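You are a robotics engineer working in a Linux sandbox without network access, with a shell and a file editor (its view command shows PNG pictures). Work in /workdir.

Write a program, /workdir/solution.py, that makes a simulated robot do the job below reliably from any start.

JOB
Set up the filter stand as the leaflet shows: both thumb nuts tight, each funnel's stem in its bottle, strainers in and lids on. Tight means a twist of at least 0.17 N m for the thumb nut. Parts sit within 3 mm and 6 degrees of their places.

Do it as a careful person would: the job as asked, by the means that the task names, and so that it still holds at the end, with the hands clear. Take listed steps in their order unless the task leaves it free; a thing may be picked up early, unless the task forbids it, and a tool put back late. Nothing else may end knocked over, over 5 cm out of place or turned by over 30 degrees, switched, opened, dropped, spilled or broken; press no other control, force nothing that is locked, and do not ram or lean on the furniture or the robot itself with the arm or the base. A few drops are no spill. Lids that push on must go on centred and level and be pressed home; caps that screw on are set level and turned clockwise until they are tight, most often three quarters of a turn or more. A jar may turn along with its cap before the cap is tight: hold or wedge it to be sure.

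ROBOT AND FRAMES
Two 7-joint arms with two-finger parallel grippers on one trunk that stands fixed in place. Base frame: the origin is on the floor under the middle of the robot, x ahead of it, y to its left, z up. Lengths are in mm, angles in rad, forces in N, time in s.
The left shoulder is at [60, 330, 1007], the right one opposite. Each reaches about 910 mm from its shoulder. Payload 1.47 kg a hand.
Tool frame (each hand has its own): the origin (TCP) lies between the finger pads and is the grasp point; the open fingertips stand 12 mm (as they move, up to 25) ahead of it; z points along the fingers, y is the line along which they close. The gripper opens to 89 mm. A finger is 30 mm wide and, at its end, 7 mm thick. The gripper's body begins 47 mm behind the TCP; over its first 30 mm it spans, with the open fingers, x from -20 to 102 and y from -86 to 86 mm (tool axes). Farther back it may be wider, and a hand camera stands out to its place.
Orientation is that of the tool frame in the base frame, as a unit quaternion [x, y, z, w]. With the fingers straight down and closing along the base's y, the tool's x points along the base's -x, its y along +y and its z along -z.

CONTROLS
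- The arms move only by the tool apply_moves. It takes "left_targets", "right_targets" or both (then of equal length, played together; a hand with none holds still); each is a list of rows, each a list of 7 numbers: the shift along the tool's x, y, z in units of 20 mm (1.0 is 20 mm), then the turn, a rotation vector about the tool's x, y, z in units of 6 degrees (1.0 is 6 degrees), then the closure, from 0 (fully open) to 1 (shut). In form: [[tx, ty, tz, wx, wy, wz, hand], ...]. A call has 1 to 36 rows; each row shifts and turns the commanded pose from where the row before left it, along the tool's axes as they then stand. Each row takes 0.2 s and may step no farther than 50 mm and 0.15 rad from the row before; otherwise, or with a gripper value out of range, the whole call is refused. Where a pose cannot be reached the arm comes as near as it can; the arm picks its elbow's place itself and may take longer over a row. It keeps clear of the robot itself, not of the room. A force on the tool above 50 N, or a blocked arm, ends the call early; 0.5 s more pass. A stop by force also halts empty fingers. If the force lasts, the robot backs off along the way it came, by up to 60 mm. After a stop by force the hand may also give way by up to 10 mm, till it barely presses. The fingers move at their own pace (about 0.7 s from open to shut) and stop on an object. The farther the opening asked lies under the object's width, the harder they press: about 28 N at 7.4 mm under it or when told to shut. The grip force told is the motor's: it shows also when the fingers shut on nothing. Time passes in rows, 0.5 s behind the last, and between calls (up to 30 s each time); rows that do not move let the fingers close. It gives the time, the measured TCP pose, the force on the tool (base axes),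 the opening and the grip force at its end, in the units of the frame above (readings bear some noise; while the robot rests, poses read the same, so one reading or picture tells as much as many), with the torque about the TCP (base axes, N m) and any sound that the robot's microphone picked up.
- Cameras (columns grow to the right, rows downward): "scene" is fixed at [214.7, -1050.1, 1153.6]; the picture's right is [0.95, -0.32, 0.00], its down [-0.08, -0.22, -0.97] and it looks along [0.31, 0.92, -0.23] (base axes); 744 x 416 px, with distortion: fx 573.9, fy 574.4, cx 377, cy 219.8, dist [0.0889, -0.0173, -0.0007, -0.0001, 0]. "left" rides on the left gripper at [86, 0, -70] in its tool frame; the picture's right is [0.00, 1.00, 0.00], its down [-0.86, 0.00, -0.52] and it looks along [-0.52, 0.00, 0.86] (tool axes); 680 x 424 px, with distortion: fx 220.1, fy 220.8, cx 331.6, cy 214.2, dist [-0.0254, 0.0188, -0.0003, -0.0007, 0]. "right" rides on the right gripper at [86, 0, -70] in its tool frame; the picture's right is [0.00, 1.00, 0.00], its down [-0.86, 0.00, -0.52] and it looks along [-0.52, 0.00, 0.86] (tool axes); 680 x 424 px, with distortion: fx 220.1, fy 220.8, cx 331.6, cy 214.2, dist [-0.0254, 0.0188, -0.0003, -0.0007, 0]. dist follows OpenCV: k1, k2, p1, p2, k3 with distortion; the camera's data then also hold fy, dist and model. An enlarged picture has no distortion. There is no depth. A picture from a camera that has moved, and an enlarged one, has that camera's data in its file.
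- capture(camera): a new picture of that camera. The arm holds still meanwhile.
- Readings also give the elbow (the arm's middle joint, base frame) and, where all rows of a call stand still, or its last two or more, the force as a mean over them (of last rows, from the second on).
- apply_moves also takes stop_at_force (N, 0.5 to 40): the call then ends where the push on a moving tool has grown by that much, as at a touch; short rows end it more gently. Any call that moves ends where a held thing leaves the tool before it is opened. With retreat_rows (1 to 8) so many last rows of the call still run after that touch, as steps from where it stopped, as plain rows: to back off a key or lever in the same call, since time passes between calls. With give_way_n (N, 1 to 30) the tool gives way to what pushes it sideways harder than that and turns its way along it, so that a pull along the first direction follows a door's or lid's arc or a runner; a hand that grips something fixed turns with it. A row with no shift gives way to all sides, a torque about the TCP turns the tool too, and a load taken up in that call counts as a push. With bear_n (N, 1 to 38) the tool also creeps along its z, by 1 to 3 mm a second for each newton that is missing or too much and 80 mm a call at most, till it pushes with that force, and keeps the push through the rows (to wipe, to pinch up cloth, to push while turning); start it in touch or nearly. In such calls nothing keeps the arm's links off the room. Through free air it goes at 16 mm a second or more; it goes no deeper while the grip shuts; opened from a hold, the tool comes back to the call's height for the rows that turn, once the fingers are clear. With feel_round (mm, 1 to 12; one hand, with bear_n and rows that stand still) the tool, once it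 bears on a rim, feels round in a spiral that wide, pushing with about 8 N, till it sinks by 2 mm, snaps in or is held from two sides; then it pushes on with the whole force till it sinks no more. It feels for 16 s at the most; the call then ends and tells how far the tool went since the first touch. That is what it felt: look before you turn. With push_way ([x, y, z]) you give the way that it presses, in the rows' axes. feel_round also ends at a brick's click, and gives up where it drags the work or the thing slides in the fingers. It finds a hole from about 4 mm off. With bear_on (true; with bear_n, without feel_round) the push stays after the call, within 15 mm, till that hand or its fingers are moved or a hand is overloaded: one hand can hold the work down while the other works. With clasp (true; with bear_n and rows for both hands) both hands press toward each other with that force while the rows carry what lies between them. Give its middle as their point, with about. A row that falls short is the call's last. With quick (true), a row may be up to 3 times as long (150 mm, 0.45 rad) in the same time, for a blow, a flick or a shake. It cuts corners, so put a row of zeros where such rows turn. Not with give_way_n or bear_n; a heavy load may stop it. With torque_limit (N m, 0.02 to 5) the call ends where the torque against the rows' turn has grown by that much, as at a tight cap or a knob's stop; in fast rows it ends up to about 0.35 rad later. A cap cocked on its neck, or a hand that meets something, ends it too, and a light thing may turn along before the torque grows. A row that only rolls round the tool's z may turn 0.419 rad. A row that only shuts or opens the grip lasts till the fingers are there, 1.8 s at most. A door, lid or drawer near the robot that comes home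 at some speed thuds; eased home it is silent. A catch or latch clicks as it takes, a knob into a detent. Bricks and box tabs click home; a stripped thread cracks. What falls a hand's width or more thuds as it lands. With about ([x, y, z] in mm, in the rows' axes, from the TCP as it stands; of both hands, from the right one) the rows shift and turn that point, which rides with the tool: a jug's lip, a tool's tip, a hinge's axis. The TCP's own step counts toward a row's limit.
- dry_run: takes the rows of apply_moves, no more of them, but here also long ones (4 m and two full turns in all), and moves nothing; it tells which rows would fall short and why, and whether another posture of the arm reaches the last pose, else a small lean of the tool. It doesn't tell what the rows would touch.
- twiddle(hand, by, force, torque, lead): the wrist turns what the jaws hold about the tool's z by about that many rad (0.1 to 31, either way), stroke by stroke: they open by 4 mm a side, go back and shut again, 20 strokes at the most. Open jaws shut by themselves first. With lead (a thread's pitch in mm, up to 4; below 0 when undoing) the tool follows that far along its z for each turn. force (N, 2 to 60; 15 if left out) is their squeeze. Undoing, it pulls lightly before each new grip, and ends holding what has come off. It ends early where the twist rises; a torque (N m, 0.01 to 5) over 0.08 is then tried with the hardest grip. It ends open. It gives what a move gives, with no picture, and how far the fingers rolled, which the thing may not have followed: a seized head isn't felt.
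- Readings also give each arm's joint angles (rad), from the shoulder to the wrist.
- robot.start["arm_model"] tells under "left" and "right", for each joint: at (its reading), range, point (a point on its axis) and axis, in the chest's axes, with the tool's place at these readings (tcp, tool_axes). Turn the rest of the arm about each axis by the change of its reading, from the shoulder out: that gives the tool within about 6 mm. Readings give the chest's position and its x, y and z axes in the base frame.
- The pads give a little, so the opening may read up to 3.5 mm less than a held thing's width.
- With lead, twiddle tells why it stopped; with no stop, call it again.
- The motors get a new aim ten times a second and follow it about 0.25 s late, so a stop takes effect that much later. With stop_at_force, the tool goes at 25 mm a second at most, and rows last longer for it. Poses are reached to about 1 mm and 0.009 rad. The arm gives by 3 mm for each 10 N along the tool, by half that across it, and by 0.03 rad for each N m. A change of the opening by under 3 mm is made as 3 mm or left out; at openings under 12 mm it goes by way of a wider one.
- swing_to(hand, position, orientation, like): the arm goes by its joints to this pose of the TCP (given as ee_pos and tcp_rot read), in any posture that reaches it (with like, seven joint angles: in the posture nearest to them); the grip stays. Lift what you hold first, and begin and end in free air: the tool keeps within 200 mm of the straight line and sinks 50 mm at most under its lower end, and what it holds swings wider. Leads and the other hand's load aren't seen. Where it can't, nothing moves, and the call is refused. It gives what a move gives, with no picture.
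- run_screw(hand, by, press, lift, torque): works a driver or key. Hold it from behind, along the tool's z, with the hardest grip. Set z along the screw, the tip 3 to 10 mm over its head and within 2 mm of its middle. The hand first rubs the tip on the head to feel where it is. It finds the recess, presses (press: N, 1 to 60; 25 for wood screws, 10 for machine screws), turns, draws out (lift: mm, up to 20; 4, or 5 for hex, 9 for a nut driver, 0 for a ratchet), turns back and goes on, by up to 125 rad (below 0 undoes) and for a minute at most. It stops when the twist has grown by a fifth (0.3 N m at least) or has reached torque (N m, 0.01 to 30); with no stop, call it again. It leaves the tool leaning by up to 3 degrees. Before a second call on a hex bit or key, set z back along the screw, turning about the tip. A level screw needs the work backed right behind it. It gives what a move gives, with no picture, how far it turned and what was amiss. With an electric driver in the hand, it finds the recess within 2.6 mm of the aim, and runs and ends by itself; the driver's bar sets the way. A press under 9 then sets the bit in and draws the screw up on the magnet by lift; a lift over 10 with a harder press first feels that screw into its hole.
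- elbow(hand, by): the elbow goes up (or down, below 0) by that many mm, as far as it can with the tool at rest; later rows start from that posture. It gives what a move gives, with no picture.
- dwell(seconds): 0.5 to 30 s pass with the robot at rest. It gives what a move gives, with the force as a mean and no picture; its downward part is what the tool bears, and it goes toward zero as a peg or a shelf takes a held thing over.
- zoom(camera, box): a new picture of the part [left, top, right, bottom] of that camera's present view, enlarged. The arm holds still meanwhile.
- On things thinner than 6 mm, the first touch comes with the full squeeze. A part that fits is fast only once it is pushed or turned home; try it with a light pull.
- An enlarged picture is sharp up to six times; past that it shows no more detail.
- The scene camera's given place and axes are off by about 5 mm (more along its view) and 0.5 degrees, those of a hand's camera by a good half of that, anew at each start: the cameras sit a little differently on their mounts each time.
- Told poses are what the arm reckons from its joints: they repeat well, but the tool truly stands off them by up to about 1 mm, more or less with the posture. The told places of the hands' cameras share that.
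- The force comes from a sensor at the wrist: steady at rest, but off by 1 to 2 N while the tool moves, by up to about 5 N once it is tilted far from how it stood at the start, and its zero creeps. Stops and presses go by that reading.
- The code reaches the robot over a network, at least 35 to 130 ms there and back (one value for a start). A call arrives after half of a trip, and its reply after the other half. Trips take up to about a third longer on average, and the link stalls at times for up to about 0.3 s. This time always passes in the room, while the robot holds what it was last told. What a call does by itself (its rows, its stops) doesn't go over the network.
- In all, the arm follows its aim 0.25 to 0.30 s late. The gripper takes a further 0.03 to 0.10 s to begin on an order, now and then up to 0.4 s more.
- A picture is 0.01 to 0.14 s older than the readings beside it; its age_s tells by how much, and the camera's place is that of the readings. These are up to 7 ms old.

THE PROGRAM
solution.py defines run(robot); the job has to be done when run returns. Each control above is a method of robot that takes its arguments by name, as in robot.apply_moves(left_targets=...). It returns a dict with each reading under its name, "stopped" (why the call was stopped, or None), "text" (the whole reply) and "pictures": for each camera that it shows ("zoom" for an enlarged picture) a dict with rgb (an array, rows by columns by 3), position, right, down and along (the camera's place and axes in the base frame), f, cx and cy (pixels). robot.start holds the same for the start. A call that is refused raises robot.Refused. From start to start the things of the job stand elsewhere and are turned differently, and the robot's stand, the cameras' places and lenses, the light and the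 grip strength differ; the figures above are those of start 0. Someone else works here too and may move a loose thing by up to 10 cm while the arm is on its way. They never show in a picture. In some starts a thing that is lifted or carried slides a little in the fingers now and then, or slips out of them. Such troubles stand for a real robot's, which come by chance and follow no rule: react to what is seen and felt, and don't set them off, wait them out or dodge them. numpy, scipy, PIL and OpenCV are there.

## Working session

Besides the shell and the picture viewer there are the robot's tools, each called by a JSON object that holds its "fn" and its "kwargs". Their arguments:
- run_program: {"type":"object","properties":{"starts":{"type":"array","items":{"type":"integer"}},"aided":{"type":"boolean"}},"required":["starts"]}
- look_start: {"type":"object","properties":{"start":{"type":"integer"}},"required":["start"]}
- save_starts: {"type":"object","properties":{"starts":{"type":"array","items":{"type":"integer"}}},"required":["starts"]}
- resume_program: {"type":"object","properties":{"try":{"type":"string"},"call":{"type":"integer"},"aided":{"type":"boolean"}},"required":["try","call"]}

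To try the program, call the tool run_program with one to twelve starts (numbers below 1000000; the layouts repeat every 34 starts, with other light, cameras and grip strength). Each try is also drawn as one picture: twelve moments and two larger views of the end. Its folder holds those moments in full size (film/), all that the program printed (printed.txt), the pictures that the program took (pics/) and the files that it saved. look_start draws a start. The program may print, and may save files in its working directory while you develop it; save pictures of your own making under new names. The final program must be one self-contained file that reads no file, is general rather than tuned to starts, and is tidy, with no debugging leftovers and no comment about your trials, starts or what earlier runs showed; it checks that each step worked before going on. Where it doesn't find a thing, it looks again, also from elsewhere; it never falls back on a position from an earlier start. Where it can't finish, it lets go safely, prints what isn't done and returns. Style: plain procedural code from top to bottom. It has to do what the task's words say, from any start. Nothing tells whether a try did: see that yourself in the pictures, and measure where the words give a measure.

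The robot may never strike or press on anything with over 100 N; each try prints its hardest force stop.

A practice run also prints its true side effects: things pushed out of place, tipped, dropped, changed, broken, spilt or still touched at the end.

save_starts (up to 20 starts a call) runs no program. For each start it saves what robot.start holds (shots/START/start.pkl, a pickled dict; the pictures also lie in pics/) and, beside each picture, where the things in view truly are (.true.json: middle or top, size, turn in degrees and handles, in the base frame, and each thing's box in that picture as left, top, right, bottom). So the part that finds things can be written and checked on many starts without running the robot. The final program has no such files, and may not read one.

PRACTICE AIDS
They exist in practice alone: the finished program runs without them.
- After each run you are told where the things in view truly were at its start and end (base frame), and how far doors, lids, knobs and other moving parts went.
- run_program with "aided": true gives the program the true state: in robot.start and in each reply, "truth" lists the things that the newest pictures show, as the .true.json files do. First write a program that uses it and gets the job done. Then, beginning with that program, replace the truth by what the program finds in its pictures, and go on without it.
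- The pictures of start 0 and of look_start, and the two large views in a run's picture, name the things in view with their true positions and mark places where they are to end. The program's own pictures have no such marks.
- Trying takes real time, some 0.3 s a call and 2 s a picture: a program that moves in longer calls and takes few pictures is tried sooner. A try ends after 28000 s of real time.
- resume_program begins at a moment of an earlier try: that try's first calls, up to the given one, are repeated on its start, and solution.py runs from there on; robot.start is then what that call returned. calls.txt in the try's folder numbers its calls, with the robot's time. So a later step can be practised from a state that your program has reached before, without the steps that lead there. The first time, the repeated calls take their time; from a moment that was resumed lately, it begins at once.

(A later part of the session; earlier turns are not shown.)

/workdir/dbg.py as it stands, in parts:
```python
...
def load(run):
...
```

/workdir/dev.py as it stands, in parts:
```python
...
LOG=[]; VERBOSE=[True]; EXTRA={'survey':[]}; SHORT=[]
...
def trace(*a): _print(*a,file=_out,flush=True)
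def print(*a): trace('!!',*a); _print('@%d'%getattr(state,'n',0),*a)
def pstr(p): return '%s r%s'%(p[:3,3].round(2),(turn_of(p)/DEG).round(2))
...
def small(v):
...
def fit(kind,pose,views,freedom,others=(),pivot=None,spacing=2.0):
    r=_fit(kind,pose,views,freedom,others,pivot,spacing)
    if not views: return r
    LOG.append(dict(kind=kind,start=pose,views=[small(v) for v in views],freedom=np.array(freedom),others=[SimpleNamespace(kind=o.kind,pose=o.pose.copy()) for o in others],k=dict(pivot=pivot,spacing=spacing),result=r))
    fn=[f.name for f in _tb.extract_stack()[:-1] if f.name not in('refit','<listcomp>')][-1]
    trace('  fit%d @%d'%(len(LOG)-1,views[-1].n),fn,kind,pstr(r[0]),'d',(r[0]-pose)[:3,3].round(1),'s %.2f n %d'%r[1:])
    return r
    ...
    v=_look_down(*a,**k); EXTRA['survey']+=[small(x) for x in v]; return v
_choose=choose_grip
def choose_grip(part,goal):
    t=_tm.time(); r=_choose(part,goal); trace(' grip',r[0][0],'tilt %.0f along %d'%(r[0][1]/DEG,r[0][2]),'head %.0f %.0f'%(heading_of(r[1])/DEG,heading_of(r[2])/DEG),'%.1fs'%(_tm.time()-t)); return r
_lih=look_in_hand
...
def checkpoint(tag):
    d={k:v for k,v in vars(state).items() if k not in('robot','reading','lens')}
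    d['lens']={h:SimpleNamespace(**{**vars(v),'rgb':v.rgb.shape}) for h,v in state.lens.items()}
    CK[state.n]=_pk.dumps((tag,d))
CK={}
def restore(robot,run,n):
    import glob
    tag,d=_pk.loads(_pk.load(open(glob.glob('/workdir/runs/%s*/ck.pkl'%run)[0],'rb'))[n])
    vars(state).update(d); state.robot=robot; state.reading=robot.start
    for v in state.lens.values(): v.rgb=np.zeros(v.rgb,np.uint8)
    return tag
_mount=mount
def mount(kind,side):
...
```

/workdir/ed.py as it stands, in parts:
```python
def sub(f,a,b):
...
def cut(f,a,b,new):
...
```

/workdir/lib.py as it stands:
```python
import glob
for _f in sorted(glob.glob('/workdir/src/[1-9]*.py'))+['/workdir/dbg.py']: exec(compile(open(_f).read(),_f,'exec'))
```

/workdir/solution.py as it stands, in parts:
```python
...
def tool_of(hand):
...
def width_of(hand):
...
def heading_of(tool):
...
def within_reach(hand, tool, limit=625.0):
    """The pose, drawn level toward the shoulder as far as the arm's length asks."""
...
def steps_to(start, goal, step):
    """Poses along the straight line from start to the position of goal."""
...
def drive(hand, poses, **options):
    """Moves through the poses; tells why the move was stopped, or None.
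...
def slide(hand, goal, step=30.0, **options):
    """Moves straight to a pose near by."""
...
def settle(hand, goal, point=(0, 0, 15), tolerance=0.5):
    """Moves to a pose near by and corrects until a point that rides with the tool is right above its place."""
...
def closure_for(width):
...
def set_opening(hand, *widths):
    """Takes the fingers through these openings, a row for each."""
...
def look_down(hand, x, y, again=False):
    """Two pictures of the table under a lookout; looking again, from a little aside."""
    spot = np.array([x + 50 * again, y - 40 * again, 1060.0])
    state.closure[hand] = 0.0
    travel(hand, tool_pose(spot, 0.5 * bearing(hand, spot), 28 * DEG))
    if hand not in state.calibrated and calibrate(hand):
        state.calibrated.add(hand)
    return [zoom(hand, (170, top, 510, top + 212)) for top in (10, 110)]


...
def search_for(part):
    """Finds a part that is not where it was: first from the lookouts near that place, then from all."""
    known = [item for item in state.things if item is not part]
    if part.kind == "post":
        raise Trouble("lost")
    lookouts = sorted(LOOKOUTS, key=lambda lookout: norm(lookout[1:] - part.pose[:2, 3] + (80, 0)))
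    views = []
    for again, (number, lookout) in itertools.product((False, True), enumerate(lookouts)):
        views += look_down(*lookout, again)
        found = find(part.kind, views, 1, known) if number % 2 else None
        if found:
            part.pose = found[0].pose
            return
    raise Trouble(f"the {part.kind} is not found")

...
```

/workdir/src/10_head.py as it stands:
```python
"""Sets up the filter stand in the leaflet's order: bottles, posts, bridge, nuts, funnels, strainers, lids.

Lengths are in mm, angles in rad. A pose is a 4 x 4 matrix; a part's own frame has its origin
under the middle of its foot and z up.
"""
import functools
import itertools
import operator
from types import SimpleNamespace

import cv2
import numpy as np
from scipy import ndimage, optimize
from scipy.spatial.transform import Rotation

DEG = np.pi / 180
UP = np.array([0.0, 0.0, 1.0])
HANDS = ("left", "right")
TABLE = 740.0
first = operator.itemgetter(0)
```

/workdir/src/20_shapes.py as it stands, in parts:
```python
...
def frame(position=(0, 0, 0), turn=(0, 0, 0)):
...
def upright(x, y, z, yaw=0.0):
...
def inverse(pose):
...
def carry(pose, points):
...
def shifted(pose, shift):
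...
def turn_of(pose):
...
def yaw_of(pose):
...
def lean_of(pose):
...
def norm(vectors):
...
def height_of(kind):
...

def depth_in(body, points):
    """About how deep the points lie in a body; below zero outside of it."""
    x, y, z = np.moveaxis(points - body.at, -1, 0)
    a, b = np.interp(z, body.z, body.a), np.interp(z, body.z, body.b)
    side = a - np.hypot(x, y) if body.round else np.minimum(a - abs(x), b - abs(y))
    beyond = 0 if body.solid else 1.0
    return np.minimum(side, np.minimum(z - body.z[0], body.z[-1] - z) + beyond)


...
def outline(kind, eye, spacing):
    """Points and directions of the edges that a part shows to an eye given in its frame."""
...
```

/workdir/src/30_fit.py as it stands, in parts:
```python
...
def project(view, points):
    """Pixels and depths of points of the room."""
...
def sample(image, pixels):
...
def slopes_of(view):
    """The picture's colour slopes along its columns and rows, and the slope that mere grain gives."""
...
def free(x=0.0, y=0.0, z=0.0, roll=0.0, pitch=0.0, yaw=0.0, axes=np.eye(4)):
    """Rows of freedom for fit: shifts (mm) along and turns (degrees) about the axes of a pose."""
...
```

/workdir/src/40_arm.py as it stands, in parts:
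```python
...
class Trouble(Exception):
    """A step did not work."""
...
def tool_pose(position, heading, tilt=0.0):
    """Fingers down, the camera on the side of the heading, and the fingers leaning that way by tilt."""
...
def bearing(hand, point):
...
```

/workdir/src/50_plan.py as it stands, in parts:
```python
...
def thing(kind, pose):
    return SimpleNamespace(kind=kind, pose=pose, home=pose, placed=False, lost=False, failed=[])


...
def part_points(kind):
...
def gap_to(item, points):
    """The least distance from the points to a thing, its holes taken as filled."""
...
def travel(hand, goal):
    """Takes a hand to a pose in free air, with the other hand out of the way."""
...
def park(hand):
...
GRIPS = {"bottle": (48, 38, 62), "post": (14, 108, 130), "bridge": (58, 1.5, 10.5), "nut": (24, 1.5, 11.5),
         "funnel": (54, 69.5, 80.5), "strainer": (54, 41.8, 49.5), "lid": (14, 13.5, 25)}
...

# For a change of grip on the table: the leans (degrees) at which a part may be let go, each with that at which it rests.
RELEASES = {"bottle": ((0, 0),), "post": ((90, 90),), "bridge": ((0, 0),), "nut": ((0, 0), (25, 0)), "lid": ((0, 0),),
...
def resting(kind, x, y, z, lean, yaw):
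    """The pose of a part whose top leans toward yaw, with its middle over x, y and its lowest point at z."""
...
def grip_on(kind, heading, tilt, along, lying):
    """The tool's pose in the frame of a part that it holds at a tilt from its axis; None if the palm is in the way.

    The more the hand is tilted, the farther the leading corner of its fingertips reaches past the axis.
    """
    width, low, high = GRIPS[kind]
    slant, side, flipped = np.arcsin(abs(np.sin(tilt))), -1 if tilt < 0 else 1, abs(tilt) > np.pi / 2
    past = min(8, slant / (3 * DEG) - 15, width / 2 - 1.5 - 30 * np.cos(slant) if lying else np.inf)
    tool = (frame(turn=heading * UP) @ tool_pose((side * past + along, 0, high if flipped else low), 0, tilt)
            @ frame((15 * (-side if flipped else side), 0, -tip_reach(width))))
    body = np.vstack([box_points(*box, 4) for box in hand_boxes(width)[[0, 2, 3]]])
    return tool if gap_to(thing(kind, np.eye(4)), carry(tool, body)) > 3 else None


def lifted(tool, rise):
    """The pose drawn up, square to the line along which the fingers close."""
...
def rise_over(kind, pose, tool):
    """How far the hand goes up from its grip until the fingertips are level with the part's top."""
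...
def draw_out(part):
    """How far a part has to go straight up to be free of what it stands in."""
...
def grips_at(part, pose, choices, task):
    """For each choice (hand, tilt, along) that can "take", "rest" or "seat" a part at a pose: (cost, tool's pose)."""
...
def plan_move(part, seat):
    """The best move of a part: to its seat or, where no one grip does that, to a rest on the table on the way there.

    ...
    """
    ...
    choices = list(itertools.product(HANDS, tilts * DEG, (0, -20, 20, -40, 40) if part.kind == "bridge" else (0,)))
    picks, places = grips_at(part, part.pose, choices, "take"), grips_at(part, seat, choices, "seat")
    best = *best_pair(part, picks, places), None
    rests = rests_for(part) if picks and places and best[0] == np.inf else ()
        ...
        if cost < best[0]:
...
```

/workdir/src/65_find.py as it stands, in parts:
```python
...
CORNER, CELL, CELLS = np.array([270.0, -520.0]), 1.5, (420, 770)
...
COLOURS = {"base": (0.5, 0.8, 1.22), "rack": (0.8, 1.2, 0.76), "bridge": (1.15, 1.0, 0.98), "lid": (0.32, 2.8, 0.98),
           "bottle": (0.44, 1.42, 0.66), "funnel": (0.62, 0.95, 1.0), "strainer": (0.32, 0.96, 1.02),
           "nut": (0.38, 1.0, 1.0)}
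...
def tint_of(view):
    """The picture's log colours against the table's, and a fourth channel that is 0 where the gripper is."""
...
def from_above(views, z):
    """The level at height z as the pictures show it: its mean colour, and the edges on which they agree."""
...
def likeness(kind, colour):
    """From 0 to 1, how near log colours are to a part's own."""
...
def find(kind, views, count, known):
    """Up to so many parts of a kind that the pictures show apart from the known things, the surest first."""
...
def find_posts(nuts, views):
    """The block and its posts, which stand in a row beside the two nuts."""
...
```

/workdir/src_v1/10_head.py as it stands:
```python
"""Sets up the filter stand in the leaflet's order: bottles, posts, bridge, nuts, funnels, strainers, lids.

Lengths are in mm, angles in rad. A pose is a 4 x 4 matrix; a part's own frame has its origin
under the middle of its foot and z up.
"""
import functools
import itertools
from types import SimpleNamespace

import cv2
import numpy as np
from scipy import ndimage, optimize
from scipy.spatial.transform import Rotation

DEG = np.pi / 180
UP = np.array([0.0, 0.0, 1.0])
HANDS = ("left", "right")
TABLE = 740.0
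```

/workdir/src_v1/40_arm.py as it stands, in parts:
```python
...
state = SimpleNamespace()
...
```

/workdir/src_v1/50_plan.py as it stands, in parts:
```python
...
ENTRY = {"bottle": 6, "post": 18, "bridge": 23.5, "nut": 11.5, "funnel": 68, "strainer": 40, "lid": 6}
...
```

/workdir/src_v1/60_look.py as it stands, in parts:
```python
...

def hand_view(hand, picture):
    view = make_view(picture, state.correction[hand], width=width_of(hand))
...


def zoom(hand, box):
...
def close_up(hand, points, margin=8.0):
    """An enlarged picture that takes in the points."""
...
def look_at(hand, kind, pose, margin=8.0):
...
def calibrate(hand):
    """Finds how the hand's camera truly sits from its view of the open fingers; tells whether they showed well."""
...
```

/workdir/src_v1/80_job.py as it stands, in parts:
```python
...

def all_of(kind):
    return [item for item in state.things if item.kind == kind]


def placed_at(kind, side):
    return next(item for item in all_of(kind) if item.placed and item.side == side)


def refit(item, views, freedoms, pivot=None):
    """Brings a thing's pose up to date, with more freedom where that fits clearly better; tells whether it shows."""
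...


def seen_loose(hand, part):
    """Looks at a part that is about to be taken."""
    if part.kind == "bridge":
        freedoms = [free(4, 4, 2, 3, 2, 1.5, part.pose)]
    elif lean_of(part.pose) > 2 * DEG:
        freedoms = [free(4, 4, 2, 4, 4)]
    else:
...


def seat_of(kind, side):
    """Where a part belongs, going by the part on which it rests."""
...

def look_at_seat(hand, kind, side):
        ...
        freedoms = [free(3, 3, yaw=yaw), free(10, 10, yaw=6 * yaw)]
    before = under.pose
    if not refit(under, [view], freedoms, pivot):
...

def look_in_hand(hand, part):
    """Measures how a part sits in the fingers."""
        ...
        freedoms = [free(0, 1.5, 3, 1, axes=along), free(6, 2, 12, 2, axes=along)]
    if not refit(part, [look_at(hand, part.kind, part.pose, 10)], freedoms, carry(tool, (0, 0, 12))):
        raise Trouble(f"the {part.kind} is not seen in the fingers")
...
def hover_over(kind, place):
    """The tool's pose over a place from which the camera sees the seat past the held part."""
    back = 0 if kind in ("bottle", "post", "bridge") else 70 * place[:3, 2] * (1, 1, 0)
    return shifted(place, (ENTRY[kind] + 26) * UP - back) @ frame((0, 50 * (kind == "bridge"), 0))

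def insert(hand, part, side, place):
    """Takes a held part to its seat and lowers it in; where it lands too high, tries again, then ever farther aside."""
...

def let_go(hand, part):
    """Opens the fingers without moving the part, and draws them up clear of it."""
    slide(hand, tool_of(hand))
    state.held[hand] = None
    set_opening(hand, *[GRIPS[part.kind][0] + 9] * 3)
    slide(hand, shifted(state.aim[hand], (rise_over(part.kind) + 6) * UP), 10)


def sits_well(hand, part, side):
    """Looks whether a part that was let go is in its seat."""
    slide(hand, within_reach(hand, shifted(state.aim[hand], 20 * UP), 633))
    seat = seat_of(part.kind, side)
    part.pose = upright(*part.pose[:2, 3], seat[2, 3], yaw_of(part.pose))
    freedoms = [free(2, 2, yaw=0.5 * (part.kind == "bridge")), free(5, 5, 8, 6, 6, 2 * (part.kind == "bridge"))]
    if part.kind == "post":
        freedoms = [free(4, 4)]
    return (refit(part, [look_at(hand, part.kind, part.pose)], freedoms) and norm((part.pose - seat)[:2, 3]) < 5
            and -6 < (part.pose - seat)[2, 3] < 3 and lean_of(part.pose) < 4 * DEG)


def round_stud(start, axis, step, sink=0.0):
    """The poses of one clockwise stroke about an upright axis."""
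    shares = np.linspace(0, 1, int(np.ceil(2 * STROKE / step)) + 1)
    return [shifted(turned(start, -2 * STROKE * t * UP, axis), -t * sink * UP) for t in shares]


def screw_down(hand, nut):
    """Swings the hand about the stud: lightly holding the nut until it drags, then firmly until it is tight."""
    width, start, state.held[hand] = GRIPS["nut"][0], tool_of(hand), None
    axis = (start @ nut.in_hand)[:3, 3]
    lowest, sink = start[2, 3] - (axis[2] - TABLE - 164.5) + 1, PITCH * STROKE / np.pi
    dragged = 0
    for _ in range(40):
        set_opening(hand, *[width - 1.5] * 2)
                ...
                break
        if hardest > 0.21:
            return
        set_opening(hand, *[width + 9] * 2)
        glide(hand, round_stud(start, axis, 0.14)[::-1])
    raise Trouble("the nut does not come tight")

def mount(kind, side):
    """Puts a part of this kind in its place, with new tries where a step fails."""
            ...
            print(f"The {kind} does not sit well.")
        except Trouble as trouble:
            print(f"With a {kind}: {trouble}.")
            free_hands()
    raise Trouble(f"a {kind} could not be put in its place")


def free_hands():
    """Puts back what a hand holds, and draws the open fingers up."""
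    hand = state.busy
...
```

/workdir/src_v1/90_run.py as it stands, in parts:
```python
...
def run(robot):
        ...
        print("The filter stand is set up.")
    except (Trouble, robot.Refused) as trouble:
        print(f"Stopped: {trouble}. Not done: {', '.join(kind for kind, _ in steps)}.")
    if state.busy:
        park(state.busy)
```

```bash
cd /workdir && cat t26.py && cat t30.out && grep -c . runs/*start39*/trace.txt; grep -h '!!\|search' runs/*start39*/trace.txt runs/*start5/trace.txt | head; ls runs; cat x2.py
```

```text
from lib import *
import sys
NAMES={'filter stand base':'base','funnel bridge':'bridge','square post':'post','catch bottle':'bottle','plastic funnel':'funnel','cone strainer':'strainer','strainer lid':'lid','thumb nut':'nut','funnel rack':'rack'}
def resting(kind,x,y,z,lean,yaw):
    pose=frame(turn=yaw*UP)@frame(turn=(0,lean,0))@frame((0,0,-height_of(kind)/2))
    return shifted(pose,(x,y,z-carry(pose,part_points(kind))[:,2].min()))
def outline_spots(kind,lean,support,level):
    pose=resting(kind,0,0,support,lean,0)
    points,ways=outline(kind,carry(inverse(pose),(0,0,support+300)),4.0)
    points,ways=carry(pose,points),ways@pose[:3,:3].T
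    places,normals=(points[:,0]+1j*points[:,1])/CELL,-(ways[:,0]+1j*ways[:,1])**2
    yaws=np.arange(0,360,360 if lean in(0,np.pi) else 4 if kind=='post' else 10)*DEG
    scores=np.zeros((len(yaws),*CELLS[::-1]),np.float32)
    for score,turn in zip(scores,np.exp(1j*yaws)):
        for place,normal,z in zip(places*turn,normals*turn**2,points[:,2]):
            row,column=70+round(place.imag),70+round(place.real)
            w=np.s_[row:row+CELLS[1],column:column+CELLS[0]]
            re,im=level(6*round(z/6))
            score+=re[w]*np.float32(normal.real)+im[w]*np.float32(normal.imag)
    score,best=scores.max(axis=0)/abs(normals).sum(),scores.argmax(axis=0)
    return [(score[r,c],resting(kind,*(CORNER+CELL*np.array([c,r])),support,lean,yaws[best[r,c]])) for r,c in zip(*np.nonzero((score==ndimage.maximum_filter(score,21))&(score>0.5*score.max())))]
LEANS={'bottle':(90,),'post':(90,),'funnel':(70.5,180),'strainer':(58,180),'lid':(138,)}
if __name__=='__main__':
  for r in sys.argv[1:]:
    LOG,EX=load(r); V=EX['lost']
    T=[(NAMES[t['name']],np.array(t['centre']),t['tilt']) for t in EX['truth'] if t['name'] in NAMES]
    @functools.cache
    def level(z):
        e=from_above(V,z)[1]; return [np.pad(cv2.GaussianBlur(c.copy(),(0,0),0.8),70) for c in (e.real,e.imag)]
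    known=[o for o in EX['dropped'] if not o.dropped]
    print('==',r,[(k,c.astype(int).tolist(),t) for k,c,t in T if t>20])
    for kind in LEANS:
        if not any(k==kind and t>20 for k,c,t in T): continue
        t0=time.time(); spots=[(s,p,l) for l in LEANS[kind] for s,p in outline_spots(kind,l*DEG,TABLE,level)]
        out=[]
        for s,p,l in sorted(spots,key=lambda x:-x[0]):
            mid=carry(p,[(0,0,height_of(kind)/2)])
            if min(gap_to(o,mid) for o in known)<3: continue
            q,sc,n=fit(kind,p,best_views(kind,p,V),free(4,4,yaw=6*(l<180)),known,carry(p,(0,0,height_of(kind)/2)),3.0)
            m=carry(q,(0,0,height_of(kind)/2))
            hit=[(k,t) for k,c,t in T if norm(c[:2]-m[:2])<12]
            out.append('%s(%d,%d)L%d %.2f/%.2f'%('*' if any(k==kind and abs(t-l)<15 for k,t in hit) else hit[0][0][:3] if hit else '',*m[:2],l,s,sc))
            if len(out)>=7: break
        print('  ',kind,'%.0fs'%(time.time()-t0),' '.join(out))
0 bo:r0-- bo:r0-- po:r32-1 po:r81- br:r011 nu:r16-1 nu:r01- fu:l16p-2- fu:l24-- st:l8-- st:l1611 li:r8p11- li:l16p111 12s
1 bo:r16-1 bo:r0-- po:r2422 po:r0-- br:r8-- nu:r323- nu:r01- fu:r24-- fu:r8-1 st:l32p11- st:l1611 li:r16p12- li:l16p111 10s
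2 bo:l0p-1- bo:r0p11- po:l16p-1- po:r0p1-- br:l0p11- nu:l8-- nu:r0p1-2 fu:l0p12- fu:l011 st:l811 st:l0-1 li:l011 li:l011 12s
3 bo:l0p-1- bo:r0p1-1 po:l16p111 po:r0p1-1 br:l0p11- nu:l0-- nu:r0p1-1 fu:l8p11- fu:l8-- st:l811 st:l811 li:l8-- li:l813 11s
4 bo:r0-1 bo:r01- po:r16-- po:r0-- br:r011 nu:r16-- nu:r01- fu:l8p-1- fu:r0p111 st:l16p-1- st:l16-- li:r8p1-- li:r81- 14s
5 bo:r0-1 bo:l0p11- po:r0p1-- po:r0-1 br:l0p11- nu:r0p1-1 nu:r0-- fu:l16p-1- fu:l011 st:l8-- st:l16-1 li:l811 li:l012 12s
6 bo:r0-- bo:r0-1 po:r0-- po:r16-1 br:l0p11- nu:r0p1-2 nu:l16p111 fu:l811 fu:l01- st:l0-1 st:l24-1 li:l0-1 li:l011 11s
7 bo:r241- bo:l8p-1- po:r24p1-2 po:r16-- br:l16p11- nu:r40p112 nu:r32-- fu:l24p111 fu:l1611 st:l24-1 st:l24-- li:l2411 li:l81- 9s
8 bo:r0-- bo:r3211 po:r02- po:r8-- br:r8-- nu:r0-- nu:r16-- fu:l24p-2- fu:l161- st:l4012 st:l1631 li:r8p1-- li:l8p-2- 12s
9 bo:r01- bo:r0-- po:r0-- po:r0-- br:l0p-1- nu:r0p1-- nu:r0-- fu:l16p-11 fu:l8-1 st:l811 st:l011 li:l811 li:l011 9s
10 bo:l8p-1- bo:l0-- po:l16-- po:r16p1-2 br:l0p11- nu:l81- nu:r24p1-1 fu:l0p11- fu:l16-1 st:l0-1 st:l03- li:l011 li:l011 12s
11 bo:r0-1 bo:r0-1 po:r0-- po:r0-1 br:l0p11- nu:r0p1-2 nu:r0-- fu:l8p-1- fu:l011 st:r8p111 st:l0p-21 li:r0p1-- li:l0p-11 12s
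12 bo:r24-- bo:r8-- po:r32-1 po:r81- br:r8/-40-1 nu:r48-- nu:r8-- fu:r4032 fu:l40p121 st:l2431 st:l2413 li:l2411 li:r24p11- 10s
13 bo:l16p-1- bo:r8p1-2 po:r32-1 po:r0-- br:r2422 nu:r40-- nu:r01- fu:r24-- fu:l32p-2- st:l241- st:l24-- li:r16p11- li:l24p113 12s
14 bo:r0-- bo:l0p-1- po:r0p1-- po:r24-- br:l0p-1- nu:r0p1-- nu:r24-1 fu:l0p11- fu:l011 st:l0-- st:l0-1 li:l0-1 li:l011 15s
15 bo:r0-- bo:r0-- po:r8-1 po:r8-- br:r0-1 nu:r011 nu:r011 fu:r81- fu:l24p-2- st:l16-- st:l16-- li:r0p11- li:r16-- 14s
16 bo:r8-- bo:r0-1 po:r32-- po:r8-- br:r16-1 nu:r24-- nu:r0-- fu:r24-- fu:l32p123 st:l24-- st:r8p11- li:l16p-31 li:r8p1-- 10s
17 bo:r81- bo:r8-- po:r8-- po:r16-- br:l16p11- nu:r8p1-1 nu:r2412 fu:l24p121 fu:l811 st:r16p11- st:l8p111 li:r16p11- li:l8p-11 9s
18 bo:r16-1 bo:r0-- po:l32p11- po:r0p1-1 br:l0p111 nu:l16-- nu:r0p1-1 fu:l8p11- fu:l16-- st:l81- st:l011 li:l811 li:l011 11s
runs/011_start39/trace.txt:68
runs/012_start39/trace.txt:400
!! Stopped: the left hand met something: stopped in row 6 (left hand): the arm was blocked (forearm on something outside); the commanded pose is now the measured one. Not done: bottle, bottle, post, post, bridge, nut, nut, funnel, funnel, strainer, strainer, lid, lid.
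!! The filter stand is set up.
003_start2
004_start2
005_start2
006_start5
007_start5
008_start0
008_start1
008_start10
008_start12
008_start16
008_start3
008_start32
008_start33
009_start23
010_start23
011_start1
011_start39
012_start1
012_start39
013_start1
014_start1
015_start1
016_start1
017_start0
017_start1
017_start2
017_start3
017_start4
017_start6
017_start7
017_start8
018_start11
018_start13
018_start14
018_start15
018_start4
018_start9
019_start17
019_start18
019_start19
019_start20
019_start21
019_start22
020_start15
021_start24
021_start25
021_start26
021_start27
022_start23
022_start28
022_start29
022_start30
022_start31

def run(robot):
    restore(robot,'018_start15',180)
    state.aim['right']=tool_of('right'); state.closure['right']=closure_for(70)
    sc=make_view(robot.capture(camera='scene')['pictures']['scene'],np.eye(4))
    uv,_=project(sc,tool_of('right')[None,:3,3]+(-30,0,60)); u,v=uv[0]
    z=make_view(robot.zoom(camera='scene',box=[int(u-110),int(v-62),int(u+110),int(v+62)])['pictures']['zoom'],np.eye(4))
    EXTRA['z']=[small(z)]; EXTRA['tool']=tool_of('right')
    for i in range(8):
        drive('right',[shifted(state.aim['right'],-UP)]*2); _print(tool_of('right')[:3,3],force_of('right'),state.reading['right_torque'])
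        if norm(force_of('right'))>8: break
    dump()grep: runs/*start5/trace.txt: No such file or directory
```

```bash
cd /workdir && cat > src/70_survey.py <<'EOF'

# ---------------------------------------------------------------- looking over the table

LOOKOUTS = (("left", 420, 100), ("left", 630, 120), ("left", 630, 320), ("left", 420, 320),
            ("right", 420, -130), ("right", 630, -90), ("right", 630, -310), ("right", 420, -330))
COUNTS = {"base": 1, "rack": 1, "bridge": 1, "lid": 2, "bottle": 2, "strainer": 2, "funnel": 2, "nut": 2, "post": 2}

# The leans (degrees) at which a part may come to rest on level ground.
LEANS = {"base": (), "bridge": (), "bottle": (0, 90), "post": (0, 90), "nut": (0, 90), "lid": (0,),
         "funnel": (0, 70.5, 180), "strainer": (0, 58, 69, 180)}


def go_over(hand, x, y):
    spot = np.array([x, y, 1060.0])
    state.closure[hand] = 0.0
    travel(hand, tool_pose(spot, 0.5 * bearing(hand, spot), 28 * DEG))


def look_down(hand, x, y, again=False):
    """Two pictures of the table under a lookout; looking again, from a little aside."""
    go_over(hand, x + 50 * again, y - 40 * again)
    if hand not in state.calibrated and calibrate(hand):
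        state.calibrated.add(hand)
    return [zoom(hand, (170, top, 510, top + 212)) for top in (10, 110)]


def without(view, items):
    """The picture with these things blotted out."""
    tint, mask = tint_of(view).copy(), np.ones(view.rgb.shape[:2], np.uint8)
    for item in items:
        pixels, depth = project(view, carry(item.pose, part_points(item.kind)))
        if depth.min() > 30:
            hull = cv2.convexHull(pixels.astype(np.int32))
            cv2.polylines(cv2.fillPoly(mask, [hull], 0), [hull], True, 0, 7)
    tint[..., 3] *= mask
    return SimpleNamespace(**{**vars(view), "tint": tint})


def survey():
    """Finds the stand's parts and what holds them, and maps the rest of the table."""
    views = []
    for again in (False, True):
        for lookout in LOOKOUTS:
            views += look_down(*lookout, again)
        for view in views:
            view.pose = view.told @ state.correction[view.hand]
        things = []
        for kind in COUNTS:
            nuts = [item for item in things if item.kind == "nut"]
            things += find_posts(nuts, views) if kind == "post" else find(kind, views, COUNTS[kind], things)
        missing = [kind for kind in COUNTS for _ in range(COUNTS[kind] - sum(item.kind == kind for item in things))]
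        if not missing and len(state.calibrated) == 2:
            break
    colour, edges = from_above(views, TABLE)
    state.bare = (abs(edges) < 0.3) & (colour != 0).any(axis=2) & (colour.min(axis=2) > -0.6)
    state.old_edges = np.max([abs(from_above([without(view, things)], TABLE + 10)[1]) for view in views], axis=0)
    state.things, state.surveyed = things, True
    for kind in missing:
        if kind != "rack":
            state.things.append(thing(kind, upright(500, 0, 0), lost=True))


def new_spots(kind, views, known, old_edges):
    """The x and y of places where the pictures show edges that were not there before, the likeliest first."""
    colour, edges = from_above([without(view, known) for view in views], TABLE + 10)
    new = cv2.GaussianBlur(np.maximum(abs(edges) - cv2.dilate(old_edges, np.ones((5, 5))), 0), (0, 0), 15 / CELL)
    if kind in COLOURS:
        new *= 0.4 + cv2.GaussianBlur(likeness(kind, colour), (0, 0), 10 / CELL)
    cells = np.argwhere((new == ndimage.maximum_filter(new, 31)) & (new > 0.01))
    return [CORNER + CELL * cell[::-1] for cell in sorted(cells, key=lambda cell: -new[tuple(cell)])]


def edge_map(view, known, blur):
    """A picture's edges outside the known parts, each as the cosine and sine of twice its slope's direction."""
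    du, dv, grain = slopes_of(view)
    doubled = ((du + 1j * dv) ** 2).sum(axis=2)
    doubled *= without(view, known).tint[..., 3] / (abs(doubled) + 4 * grain ** 2)
    return cv2.GaussianBlur(np.dstack([doubled.real, doubled.imag]).astype(np.float32), (0, 0), blur)


def sweep(kind, spot, ground, views, known):
    """For each lean at which a part may rest, the poses near a spot that lay its outline best on edges."""
    steps = np.arange(-36.0, 37, 3)
    shifts = np.stack(np.meshgrid(steps, steps, 0), axis=-1).reshape(-1, 3)
    parts = [item for item in known if item.kind in ENTRY]
    maps = [edge_map(view, parts, 1.3 * view.fx / norm(view.pose[:3, 3] - (*spot, ground))) for view in views]
    for lean in LEANS[kind]:
        options = []
        for yaw in np.arange(0, 360, 6 if kind == "post" else 12 if lean % 180 else 360) * DEG:
            pose, scores = resting(kind, *spot, ground, lean * DEG, yaw), 0
            for view, edges in zip(views, maps):
                points, ways = outline(kind, carry(inverse(pose), view.pose[:3, 3]), 4.0)
                pixels, ahead = (project(view, carry(pose, points + t * ways))[0] for t in (0, 0.1))
                across = -np.exp(2j * np.angle((ahead - pixels) @ (1, 1j)))
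                found = sample(edges, project(view, carry(pose, points) + shifts[:, None])[0])
                scores = scores + (found[..., 0] * across.real + found[..., 1] * across.imag).mean(axis=1)
            options.append((scores.max(), shifted(pose, shifts[scores.argmax()])))
        yield from (pose for _, pose in sorted(options, key=first)[-3:])


def loose_freedoms(kind, pose):
    """How a part that is not held may be off from where it was seen: first as it usually is, then at the worst."""
    if kind in ("base", "bridge"):
        return [free(4, 4, 2, 3, 2, 1.5, pose) if kind == "bridge" else free(6, 6, yaw=3)]
    yaw = 8 if 25 * DEG < lean_of(pose) < 155 * DEG else 2 * (kind == "post")
    return [free(5, 5, yaw=yaw), np.vstack([free(6, 6, 4), free(roll=9, pitch=9, yaw=3 * (kind == "post"), axes=pose)])]


def best_match(kind, spot, guesses, views, known):
    """The score and the pose of what fits the pictures best: a guess, or a part that has come to rest near a spot."""
    grounds = [TABLE] + [TABLE + height_of(item.kind) for item in known if item.kind in ("base", "rack", "block")
                         and gap_to(item, np.array([[*spot, TABLE + 1]])) < 10]
    matches = [(0.0, None)]
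    for pose in guesses + [pose for ground in grounds for pose in sweep(kind, spot, ground, views, known)]:
        score, pose = best_fit(kind, pose, views, loose_freedoms(kind, pose), known)
        if not any(item.kind == kind and norm(middle_of(kind, pose) - middle_of(kind, item.pose)) < 15 for item in known):
            matches.append((score, pose))
    return max(matches, key=first)


def look_closely(part, spot, guesses, known):
    """Looks from two sides whether a lost part lies at a spot."""
    hand, (x, y) = "left" if spot[1] > 0 else "right", np.clip(spot - (80, 0), (420, -280), (660, 250))
    views = []
    for aside in (-70, 70):
        go_over(hand, x, y + aside)
        views.append(close_up(hand, np.array([[*spot, TABLE], [*spot, TABLE + 90]]), 45 + size_of(part.kind) / 2))
    near = [pose for pose in guesses if norm(middle_of(part.kind, pose)[:2] - spot) < 50]
    score, pose = best_match(part.kind, spot, near, views, known)
    if score > 0.24:
        move_to(part, pose)
    return score > 0.24


def search_for(part, guesses=()):
    """Finds a part that is not where it was: right there, else where the lookouts show something new, or anything."""
    known = [item for item in state.things if item is not part and not item.lost]
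    guesses, last = [part.pose, part.stood, *guesses], middle_of(part.kind, part.pose)[:2]
    lookouts = sorted(LOOKOUTS, key=lambda lookout: norm(lookout[1:] - last + (80, 0)))
    views, tried, spots = [], [], [last]
    for group, again in (([], False), (lookouts[:2], False), (lookouts[2:], False), (lookouts, True)):
        for lookout in group:
            views += look_down(*lookout, again)
        if views:
            found = [item.pose for item in find(part.kind, views, 1, known)] if part.kind in COLOURS else []
            spots = new_spots(part.kind, views, known, state.old_edges * (not again))
            guesses, spots = guesses + found, [pose[:2, 3] for pose in found] + spots
        for spot in [spot for spot in spots if all(norm(spot - other) > 25 for other in tried)][:1 + len(group)]:
            tried.append(spot)
            if look_closely(part, spot, guesses, known):
                part.lost = False
                return
    raise Trouble(f"the {part.kind} is not found")
EOF
cat t30.out | tail -16
```

```text
7 bo:r241- bo:l8p-1- po:r24p1-2 po:r16-- br:l16p11- nu:r40p112 nu:r32-- fu:l24p111 fu:l1611 st:l24-1 st:l24-- li:l2411 li:l81- 9s
8 bo:r0-- bo:r3211 po:r02- po:r8-- br:r8-- nu:r0-- nu:r16-- fu:l24p-2- fu:l161- st:l4012 st:l1631 li:r8p1-- li:l8p-2- 12s
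9 bo:r01- bo:r0-- po:r0-- po:r0-- br:l0p-1- nu:r0p1-- nu:r0-- fu:l16p-11 fu:l8-1 st:l811 st:l011 li:l811 li:l011 9s
10 bo:l8p-1- bo:l0-- po:l16-- po:r16p1-2 br:l0p11- nu:l81- nu:r24p1-1 fu:l0p11- fu:l16-1 st:l0-1 st:l03- li:l011 li:l011 12s
11 bo:r0-1 bo:r0-1 po:r0-- po:r0-1 br:l0p11- nu:r0p1-2 nu:r0-- fu:l8p-1- fu:l011 st:r8p111 st:l0p-21 li:r0p1-- li:l0p-11 12s
12 bo:r24-- bo:r8-- po:r32-1 po:r81- br:r8/-40-1 nu:r48-- nu:r8-- fu:r4032 fu:l40p121 st:l2431 st:l2413 li:l2411 li:r24p11- 10s
13 bo:l16p-1- bo:r8p1-2 po:r32-1 po:r0-- br:r2422 nu:r40-- nu:r01- fu:r24-- fu:l32p-2- st:l241- st:l24-- li:r16p11- li:l24p113 12s
14 bo:r0-- bo:l0p-1- po:r0p1-- po:r24-- br:l0p-1- nu:r0p1-- nu:r24-1 fu:l0p11- fu:l011 st:l0-- st:l0-1 li:l0-1 li:l011 15s
15 bo:r0-- bo:r0-- po:r8-1 po:r8-- br:r0-1 nu:r011 nu:r011 fu:r81- fu:l24p-2- st:l16-- st:l16-- li:r0p11- li:r16-- 14s
16 bo:r8-- bo:r0-1 po:r32-- po:r8-- br:r16-1 nu:r24-- nu:r0-- fu:r24-- fu:l32p123 st:l24-- st:r8p11- li:l16p-31 li:r8p1-- 10s
17 bo:r81- bo:r8-- po:r8-- po:r16-- br:l16p11- nu:r8p1-1 nu:r2412 fu:l24p121 fu:l811 st:r16p11- st:l8p111 li:r16p11- li:l8p-11 9s
18 bo:r16-1 bo:r0-- po:l32p11- po:r0p1-1 br:l0p111 nu:l16-- nu:r0p1-1 fu:l8p11- fu:l16-- st:l81- st:l011 li:l811 li:l011 11s
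19 bo:r0-- bo:l0p-1- po:r8p1-- po:r0-- br:r0-- nu:r8-- nu:r0-- fu:l24p-2- fu:l811 st:r0p1-- st:r01- li:l24p11- li:l811 12s
20 bo:l0p-1- bo:r0p1-- po:l32p-1- po:r0p1-1 br:l0p11- nu:l1611 nu:r0p1-1 fu:l8p11- fu:l81- st:l0-1 st:l011 li:l011 li:l011 13s
21 bo:r0-- bo:r0-- po:r16-- po:r0-- br:r82- nu:r16-- nu:r0-- fu:l32p12- fu:l1611 st:r16p11- st:l16p-2- li:l24-- li:l811 10s
22 bo:r01- bo:r0-- po:r161- po:r0-1 br:r0-1 nu:r24-- nu:r0-- fu:r24-- fu:r8-- st:r81- st:l24p12- li:r8p111 li:l16p-11 9s
```

```bash
cd /workdir && python3 - <<'EOF'
from ed import *
sub('src/10_head.py','first = operator.itemgetter(0)','first = operator.itemgetter(0)')
sub('src/20_shapes.py','''def depth_in(body, points):''','''def middle_of(kind, pose):
    return carry(pose, (0, 0, height_of(kind) / 2))


def depth_in(body, points):''')
sub('src/50_plan.py','''    return SimpleNamespace(kind=kind, pose=pose, home=pose, placed=False, lost=False, failed=[])
''','''    """A thing on the table: where it is, where it was first found, and where it stood when it was last taken."""
    return SimpleNamespace(kind=kind, pose=pose, home=pose, stood=pose, placed=kind == "base", lost=False, failed=[])


def all_of(kind):
    return [item for item in state.things if item.kind == kind]


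def move_to(item, pose):
    """Gives a thing a new pose; the base and the parts in place on it move as one."""
    if item.kind == "base" and pose[:3, 0] @ item.pose[:3, 0] < 0:
        pose = pose @ frame(turn=np.pi * UP)
    change = pose @ inverse(item.pose)
    for other in [other for other in state.things if other.placed] if item.placed else [item]:
        other.pose = change @ other.pose
''')
sub('src/50_plan.py','''# For a change of grip on the table: the leans (degrees) at which a part may be let go, each with that at which it rests.''','''# For a change of grip on the table: the lean (degrees) at which a part may be let go, and at which it then rests.''')
sub('src/50_plan.py','''    picks, places = grips_at(part, part.pose, choices, "take"), grips_at(part, seat, choices, "seat")
''','''    places = grips_at(part, seat, choices, "seat")
    picks = places if seat is part.pose else grips_at(part, part.pose, choices, "take")
''')
sub('src/50_plan.py','''    width, low, high = GRIPS[kind]
''','''    width, low, high = GRIPS[kind]
''')
s=open('src/60_look.py').read()
s+='''

def best_fit(kind, pose, views, freedoms, others, pivot=None):
    """The score and the pose of a fit, with more freedom where that fits clearly better."""
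    best = 0.0, pose
    for freedom in freedoms:
        found, score, _ = fit(kind, pose, views, freedom, others, pivot, spacing=1.0 if kind in ("nut", "post") else 2.0)
        if score > 1.15 * best[0]:
            best = score, found
    return best


def refit(item, view, freedoms, pivot=None):
    """Brings a thing's pose up to date from an enlarged picture; tells whether it shows there."""
    others = [other for other in state.things if other is not item and not other.lost]
    score, pose = best_fit(item.kind, item.pose, [view], freedoms, others, pivot)
    if score > SEEN:
        move_to(item, pose)
    return score > SEEN
'''
s=s.replace('''def hand_view(hand, picture):''','''# The share of its outline that has to lie on edges of an enlarged picture for a part to count as seen.
SEEN = 0.24


def hand_view(hand, picture):''')
open('src/60_look.py','w').write(s)
f='src/70_survey.py'
sub(f,'''    if score > 0.24:
        move_to(part, pose)
    return score > 0.24''','''    if score > SEEN:
        move_to(part, pose)
    return score > SEEN''')
sub(f,'''45 + size_of(part.kind) / 2))''','''45 + reach))''')
sub(f,'''    views = []
    for aside''','''    views, reach = [], np.ptp(part_points(part.kind), axis=0).max() / 2
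    for aside''')
sub(f,'''            state.things.append(thing(kind, upright(500, 0, 0), lost=True))''','''            state.things.append(thing(kind, upright(500, 0, 0)))
            search_for(state.things[-1])''')
f='src/80_job.py'
cut(f,'def all_of(kind):','def placed_at','')
cut(f,'def refit(item','def seat_of','''def seen_loose(hand, part):
    """Looks at a part that is about to be taken."""
    return refit(part, look_at(hand, part.kind, part.pose), loose_freedoms(part.kind, part.pose))


''')
cut(f,'    before = under.pose','def look_in_hand','''    if not refit(under, view, freedoms, pivot):
        all_of("base")[0].lost = True
        raise Trouble(f"the place for the {kind} is not seen")


def approach(part, seat):
    """Takes a hand over a part, again if the part shows elsewhere; gives the hand, its hold, and the move's end."""
    for _ in range(4):
        choice, pick, place, rest = plan_move(part, seat)
        hand, hold = choice[0], inverse(part.pose) @ pick
        part.failed.append(choice)
        state.closure[hand] = closure_for(GRIPS[part.kind][0] + 16)
        travel(hand, within_reach(hand, lifted(pick, rise_over(part.kind, part.pose, pick) + 25), 633))
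        part.lost = not seen_loose(hand, part)
        off = inverse(pick) @ part.pose @ hold
        if not part.lost and norm(off[:3, 3]) < 7 and norm(turn_of(off)) < 6 * DEG:
            return hand, hold, place, rest
        part.failed.pop()
        if part.lost:
            break
    raise Trouble(f"the {part.kind} is not where it was seen")


def grip(hand, part, hold):
    """Lowers the open fingers round a part and shuts them on it."""
    kind, width, pick = part.kind, GRIPS[part.kind][0], part.pose @ hold
    slide(hand, lifted(pick, rise_over(kind, part.pose, pick) + 6))
    if drive(hand, steps_to(state.aim[hand], pick, 5) + [pick], stop_at_force=6):
        if (tool_of(hand) - pick)[2, 3] > 3:
            raise Trouble(f"the fingers met something on their way to the {kind}")
        slide(hand, lifted(tool_of(hand), 1.5))
    elif seen_loose(hand, part) and norm(((part.pose @ hold) - tool_of(hand))[:2, 3]) > 0.7:
        settle(hand, part.pose @ hold, tolerance=0.7)
    set_opening(hand, width + 3, *[width - 9] * 3)
    if abs(width_of(hand) - width + 1) > 3.5:
        raise Trouble(f"the fingers did not shut on the {kind}")
    part.in_hand = inverse(tool_of(hand)) @ part.pose
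    part.in_hand = shifted(part.in_hand, (0, -carry(part.in_hand, (0, 0, GRIPS[kind][1] + 6))[1], 0))
    part.stood, part.taken_at, state.held[hand] = part.pose, tool_of(hand), part


''')
sub(f,'''refit(part, [look_at(hand, part.kind, part.pose, 10)], freedoms''','''refit(part, look_at(hand, part.kind, part.pose, 10), freedoms''')
sub(f,'''    back = 0 if kind in ("bottle", "post", "bridge") else 70 * place[:3, 2] * (1, 1, 0)
''','''    plain = kind in ("bottle", "post", "bridge") or place[2, 0] < 0
    back = 0 if plain else 70 * place[:3, 2] * (1, 1, 0)
''')
cut(f,'def let_go','def round_stud','''def let_go(hand, part):
    """Opens the fingers without moving the part, and draws them up clear of it."""
    slide(hand, tool_of(hand))
    state.held[hand] = None
    set_opening(hand, *[GRIPS[part.kind][0] + 9] * 3)
    slide(hand, lifted(state.aim[hand], rise_over(part.kind, part.pose, state.aim[hand]) + 6), 10)


def set_down(hand, part, place):
    """Lowers a held part until it touches, at about this pose of the tool, and lets go of it."""
    part.pose = place @ part.in_hand
    travel(hand, within_reach(hand, shifted(place, (draw_out(part) + 10) * UP), 633))
    drive(hand, steps_to(state.aim[hand], shifted(place, -10 * UP), 3), stop_at_force=4)
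    part.pose = tool_of(hand) @ part.in_hand
    let_go(hand, part)


def look_back(hand, part, seat):
    """Measures a part that was let go in its seat; it counts as lost if it does not show there."""
    slide(hand, within_reach(hand, shifted(state.aim[hand], 20 * UP), 633))
    part.pose = upright(*part.pose[:2, 3], seat[2, 3], yaw_of(part.pose))
    freedoms = [free(2, 2, yaw=0.5 * (part.kind == "bridge")), free(5, 5, 8, 6, 6, 2 * (part.kind == "bridge"))]
    if part.kind == "post":
        freedoms = [free(4, 4)]
    part.lost = not refit(part, look_at(hand, part.kind, part.pose), freedoms)


def sits_well(part, seat):
    x, y, z = (part.pose - seat)[:3, 3]
    return not part.lost and np.hypot(x, y) < 5 and -6 < z < 3 and lean_of(part.pose) < 4 * DEG


''')
cut(f,'def mount(kind',None,'''def move_on(part, side):
    """One move of a part: into its seat, where a nut is then screwed tight, or to a rest on the way there."""
    seat = seat_of(part.kind, side)
    on_stud = part.kind == "nut" and norm((part.pose - seat)[:3, 3] * (2, 2, 1)) < 12
    hand, hold, place, rest = approach(part, part.pose if on_stud else seat)
    grip(hand, part, hold)
    if not on_stud:
        slide(hand, shifted(state.aim[hand], draw_out(part) * UP), 10)
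        if rest is not None:
            set_down(hand, part, place)
            part.pose = part.stood = rest
            part.failed = []
            return
        insert(hand, part, side, place)
    if part.kind == "nut":
        screw_down(hand, part)
    let_go(hand, part)
    look_back(hand, part, seat_of(part.kind, side))


def free_hand(hand):
    """Puts back what a hand holds, or draws its open fingers up."""
    part = state.held[hand]
    try:
        if part:
            return set_down(hand, part, part.taken_at)
    except Trouble as trouble:
        print(f"Putting the {part.kind} back: {trouble}.")
        part.lost, state.held[hand] = True, None
    set_opening(hand, *[max(width_of(hand), 88.8 * (1 - state.closure[hand])) + 6] * 2)
    return drive(hand, steps_to(state.aim[hand], within_reach(hand, lifted(state.aim[hand], 60), 633), 10))


def mount(kind, side):
    """Puts a part of this kind in its place, with new tries where a step fails."""
    base, loose = all_of("base")[0], [item for item in all_of(kind) if not item.placed]
    part = min(loose, key=lambda item: norm((item.pose - seat_of(kind, side))[:2, 3]))
    part.tight = kind != "nut"
    for _ in range(10):
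        if base.lost:
            search_for(base)
        if part.lost:
            search_for(part, [seat_of(kind, side)])
        if part.tight and sits_well(part, seat_of(kind, side)):
            part.placed, part.side = True, side
            return
        try:
            move_on(part, side)
        except Trouble as trouble:
            print(f"With a {kind}: {trouble}.")
            free_hand(state.busy)
    raise Trouble(f"a {kind} could not be put in its place")
''')
sub(f,'''        if hardest > 0.21:
            return
''','''        if hardest > 0.21:
            nut.tight = True
            return
''')
sub('src/90_run.py','''    except (Trouble, robot.Refused) as trouble:
        print(f"Stopped: {trouble}. Not done: {', '.join(kind for kind, _ in steps)}.")
    if state.busy:
        park(state.busy)
''','''    except Trouble as trouble:
        print(f"Stopped: {trouble}. Not done: {', '.join(kind for kind, _ in steps)}.")
    try:
        if state.busy:
            park(state.busy)
    except Trouble as trouble:
        print(f"Drawing back: {trouble}.")
''')
# dev wrapper
sub('dev.py','''_choose=choose_grip
def choose_grip(part,goal):
    t=_tm.time(); r=_choose(part,goal); trace(' grip',r[0][0],'tilt %.0f along %d'%(r[0][1]/DEG,r[0][2]),'head %.0f %.0f'%(heading_of(r[1])/DEG,heading_of(r[2])/DEG),'%.1fs'%(_tm.time()-t)); return r''','''_choose=plan_move
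def plan_move(part,goal):
    t=_tm.time(); r=_choose(part,goal); trace(' grip',r[0][0],'tilt %.0f along %d'%(r[0][1]/DEG,r[0][2]),'head %.0f %.0f'%(heading_of(r[1])/DEG,heading_of(r[2])/DEG),'from',pstr(part.pose),'rest',None if r[3] is None else pstr(r[3]),'%.1fs'%(_tm.time()-t)); return r
_search=search_for
def search_for(part,*a):
    trace('== search @%d'%state.n,part.kind,pstr(part.pose)); checkpoint(('search',part.kind)); _search(part,*a); print('found',part.kind,middle_of(part.kind,part.pose).round(),'lean %.0f'%(lean_of(part.pose)/DEG))
_match=best_match
def best_match(kind,spot,guesses,views,known):
    QUIET[0]=True; t=_tm.time(); r=_match(kind,spot,guesses,views,known); QUIET[0]=False
    LOG.append(dict(kind=kind,start=r[1],views=[small(v) for v in views],spot=spot,guesses=guesses,others=[SimpleNamespace(kind=o.kind,pose=o.pose.copy()) for o in known],result=(r[1] if r[1] is not None else np.eye(4),r[0],0)))
    trace('  match%d @%d'%(len(LOG)-1,state.n),kind,spot.round(),'s %.2f'%r[0],r[1] is not None and (middle_of(kind,r[1]).round(),round(lean_of(r[1])/DEG)),'%.0fs'%(_tm.time()-t)); return r
QUIET=[False]''')
sub('dev.py','    if not views: return r','    if not views or QUIET[0]: return r')
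sub('dev.py',"f.name not in('refit','<listcomp>')","f.name not in('refit','best_fit','<listcomp>')")
sub('dev.py','''    for v in state.lens.values(): v.rgb=np.zeros(v.rgb,np.uint8)
''','''    for v in state.lens.values(): v.rgb=np.zeros(v.rgb,np.uint8)
    for o in state.things: vars(o).update({**vars(thing(o.kind,o.pose)),**vars(o)}); o.placed|=o.kind=='base'
''')
sub('dev.py','''    CK[state.n]=_pk.dumps((tag,d))''','''    if 'old_edges' in d: CK['maps']=(d.pop('old_edges').astype(np.float16),d.pop('bare'))
    CK[state.n]=_pk.dumps((tag,d))''')
sub('dev.py','''    tag,d=_pk.loads(_pk.load(open(glob.glob('/workdir/runs/%s*/ck.pkl'%run)[0],'rb'))[n])
''','''    ck=_pk.load(open(glob.glob('/workdir/runs/%s*/ck.pkl'%run)[0],'rb')); tag,d=_pk.loads(ck[n])
    if 'maps' in ck: state.old_edges,state.bare=ck['maps'][0].astype(np.float32),ck['maps'][1]
''')
EOF
cat > xq.py <<'EOF'

# quick scan: no screwing
def screw_down(hand,nut): state.held[hand]=None; nut.tight=True
_sw=sits_well
def sits_well(part,seat): return part.kind=='nut' or _sw(part,seat)
_lb=look_back
def look_back(hand,part,seat):
    if part.kind=='nut': part.pose=shifted(seat,8*UP)
    else: _lb(hand,part,seat)
EOF
./build.sh && python3 -m pyflakes solution.py; cat t30.out | tail -13
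```

```text
1585 solution.py
16 bo:r8-- bo:r0-1 po:r32-- po:r8-- br:r16-1 nu:r24-- nu:r0-- fu:r24-- fu:l32p123 st:l24-- st:r8p11- li:l16p-31 li:r8p1-- 10s
17 bo:r81- bo:r8-- po:r8-- po:r16-- br:l16p11- nu:r8p1-1 nu:r2412 fu:l24p121 fu:l811 st:r16p11- st:l8p111 li:r16p11- li:l8p-11 9s
18 bo:r16-1 bo:r0-- po:l32p11- po:r0p1-1 br:l0p111 nu:l16-- nu:r0p1-1 fu:l8p11- fu:l16-- st:l81- st:l011 li:l811 li:l011 11s
19 bo:r0-- bo:l0p-1- po:r8p1-- po:r0-- br:r0-- nu:r8-- nu:r0-- fu:l24p-2- fu:l811 st:r0p1-- st:r01- li:l24p11- li:l811 12s
20 bo:l0p-1- bo:r0p1-- po:l32p-1- po:r0p1-1 br:l0p11- nu:l1611 nu:r0p1-1 fu:l8p11- fu:l81- st:l0-1 st:l011 li:l011 li:l011 13s
21 bo:r0-- bo:r0-- po:r16-- po:r0-- br:r82- nu:r16-- nu:r0-- fu:l32p12- fu:l1611 st:r16p11- st:l16p-2- li:l24-- li:l811 10s
22 bo:r01- bo:r0-- po:r161- po:r0-1 br:r0-1 nu:r24-- nu:r0-- fu:r24-- fu:r8-- st:r81- st:l24p12- li:r8p111 li:l16p-11 9s
23 bo:l0p-1- bo:r0p1-1 po:r0-- po:r0-- br:r0-1 nu:r0-- nu:r0-1 fu:l0p111 fu:l01- st:l0-- st:l011 li:r0p12- li:l0p111 14s
24 bo:l8p-1- bo:r8p1-- po:r40-- po:r16-- br:l8p-1- nu:l40-- nu:r0p1-- fu:l16p-1- fu:l811 st:l1611 st:l16-1 li:l16-- li:l0-1 9s
25 bo:r241- bo:r0-- po:r16-1 po:r01- br:r011 nu:r16-1 nu:r0-- fu:l16p12- fu:l24-- st:l1611 st:r8p11- li:r8-- li:l16p111 12s
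26 bo:r161- bo:r0-- po:r8-- po:r0-- br:r011 nu:r8-1 nu:r01- fu:l8p-11 fu:l811 st:l16-1 st:l8-- li:l011 li:l01- 13s
27 bo:r0-- bo:r0-- po:r82- po:r0-- br:r01- nu:r16-- nu:r0-- fu:r8-- fu:l16p121 st:r8p112 st:l8p-2- li:r0p1-- li:l8p-11 9s
28 bo:l0p-1- bo:l0-- po:l16-1 po:r8p1-1 br:l0p11- nu:l0-1 nu:l011 fu:l011 fu:l16-- st:l01- st:l0-1 li:l01- li:l01- 12s
python3.13: No module named pyflakes
```

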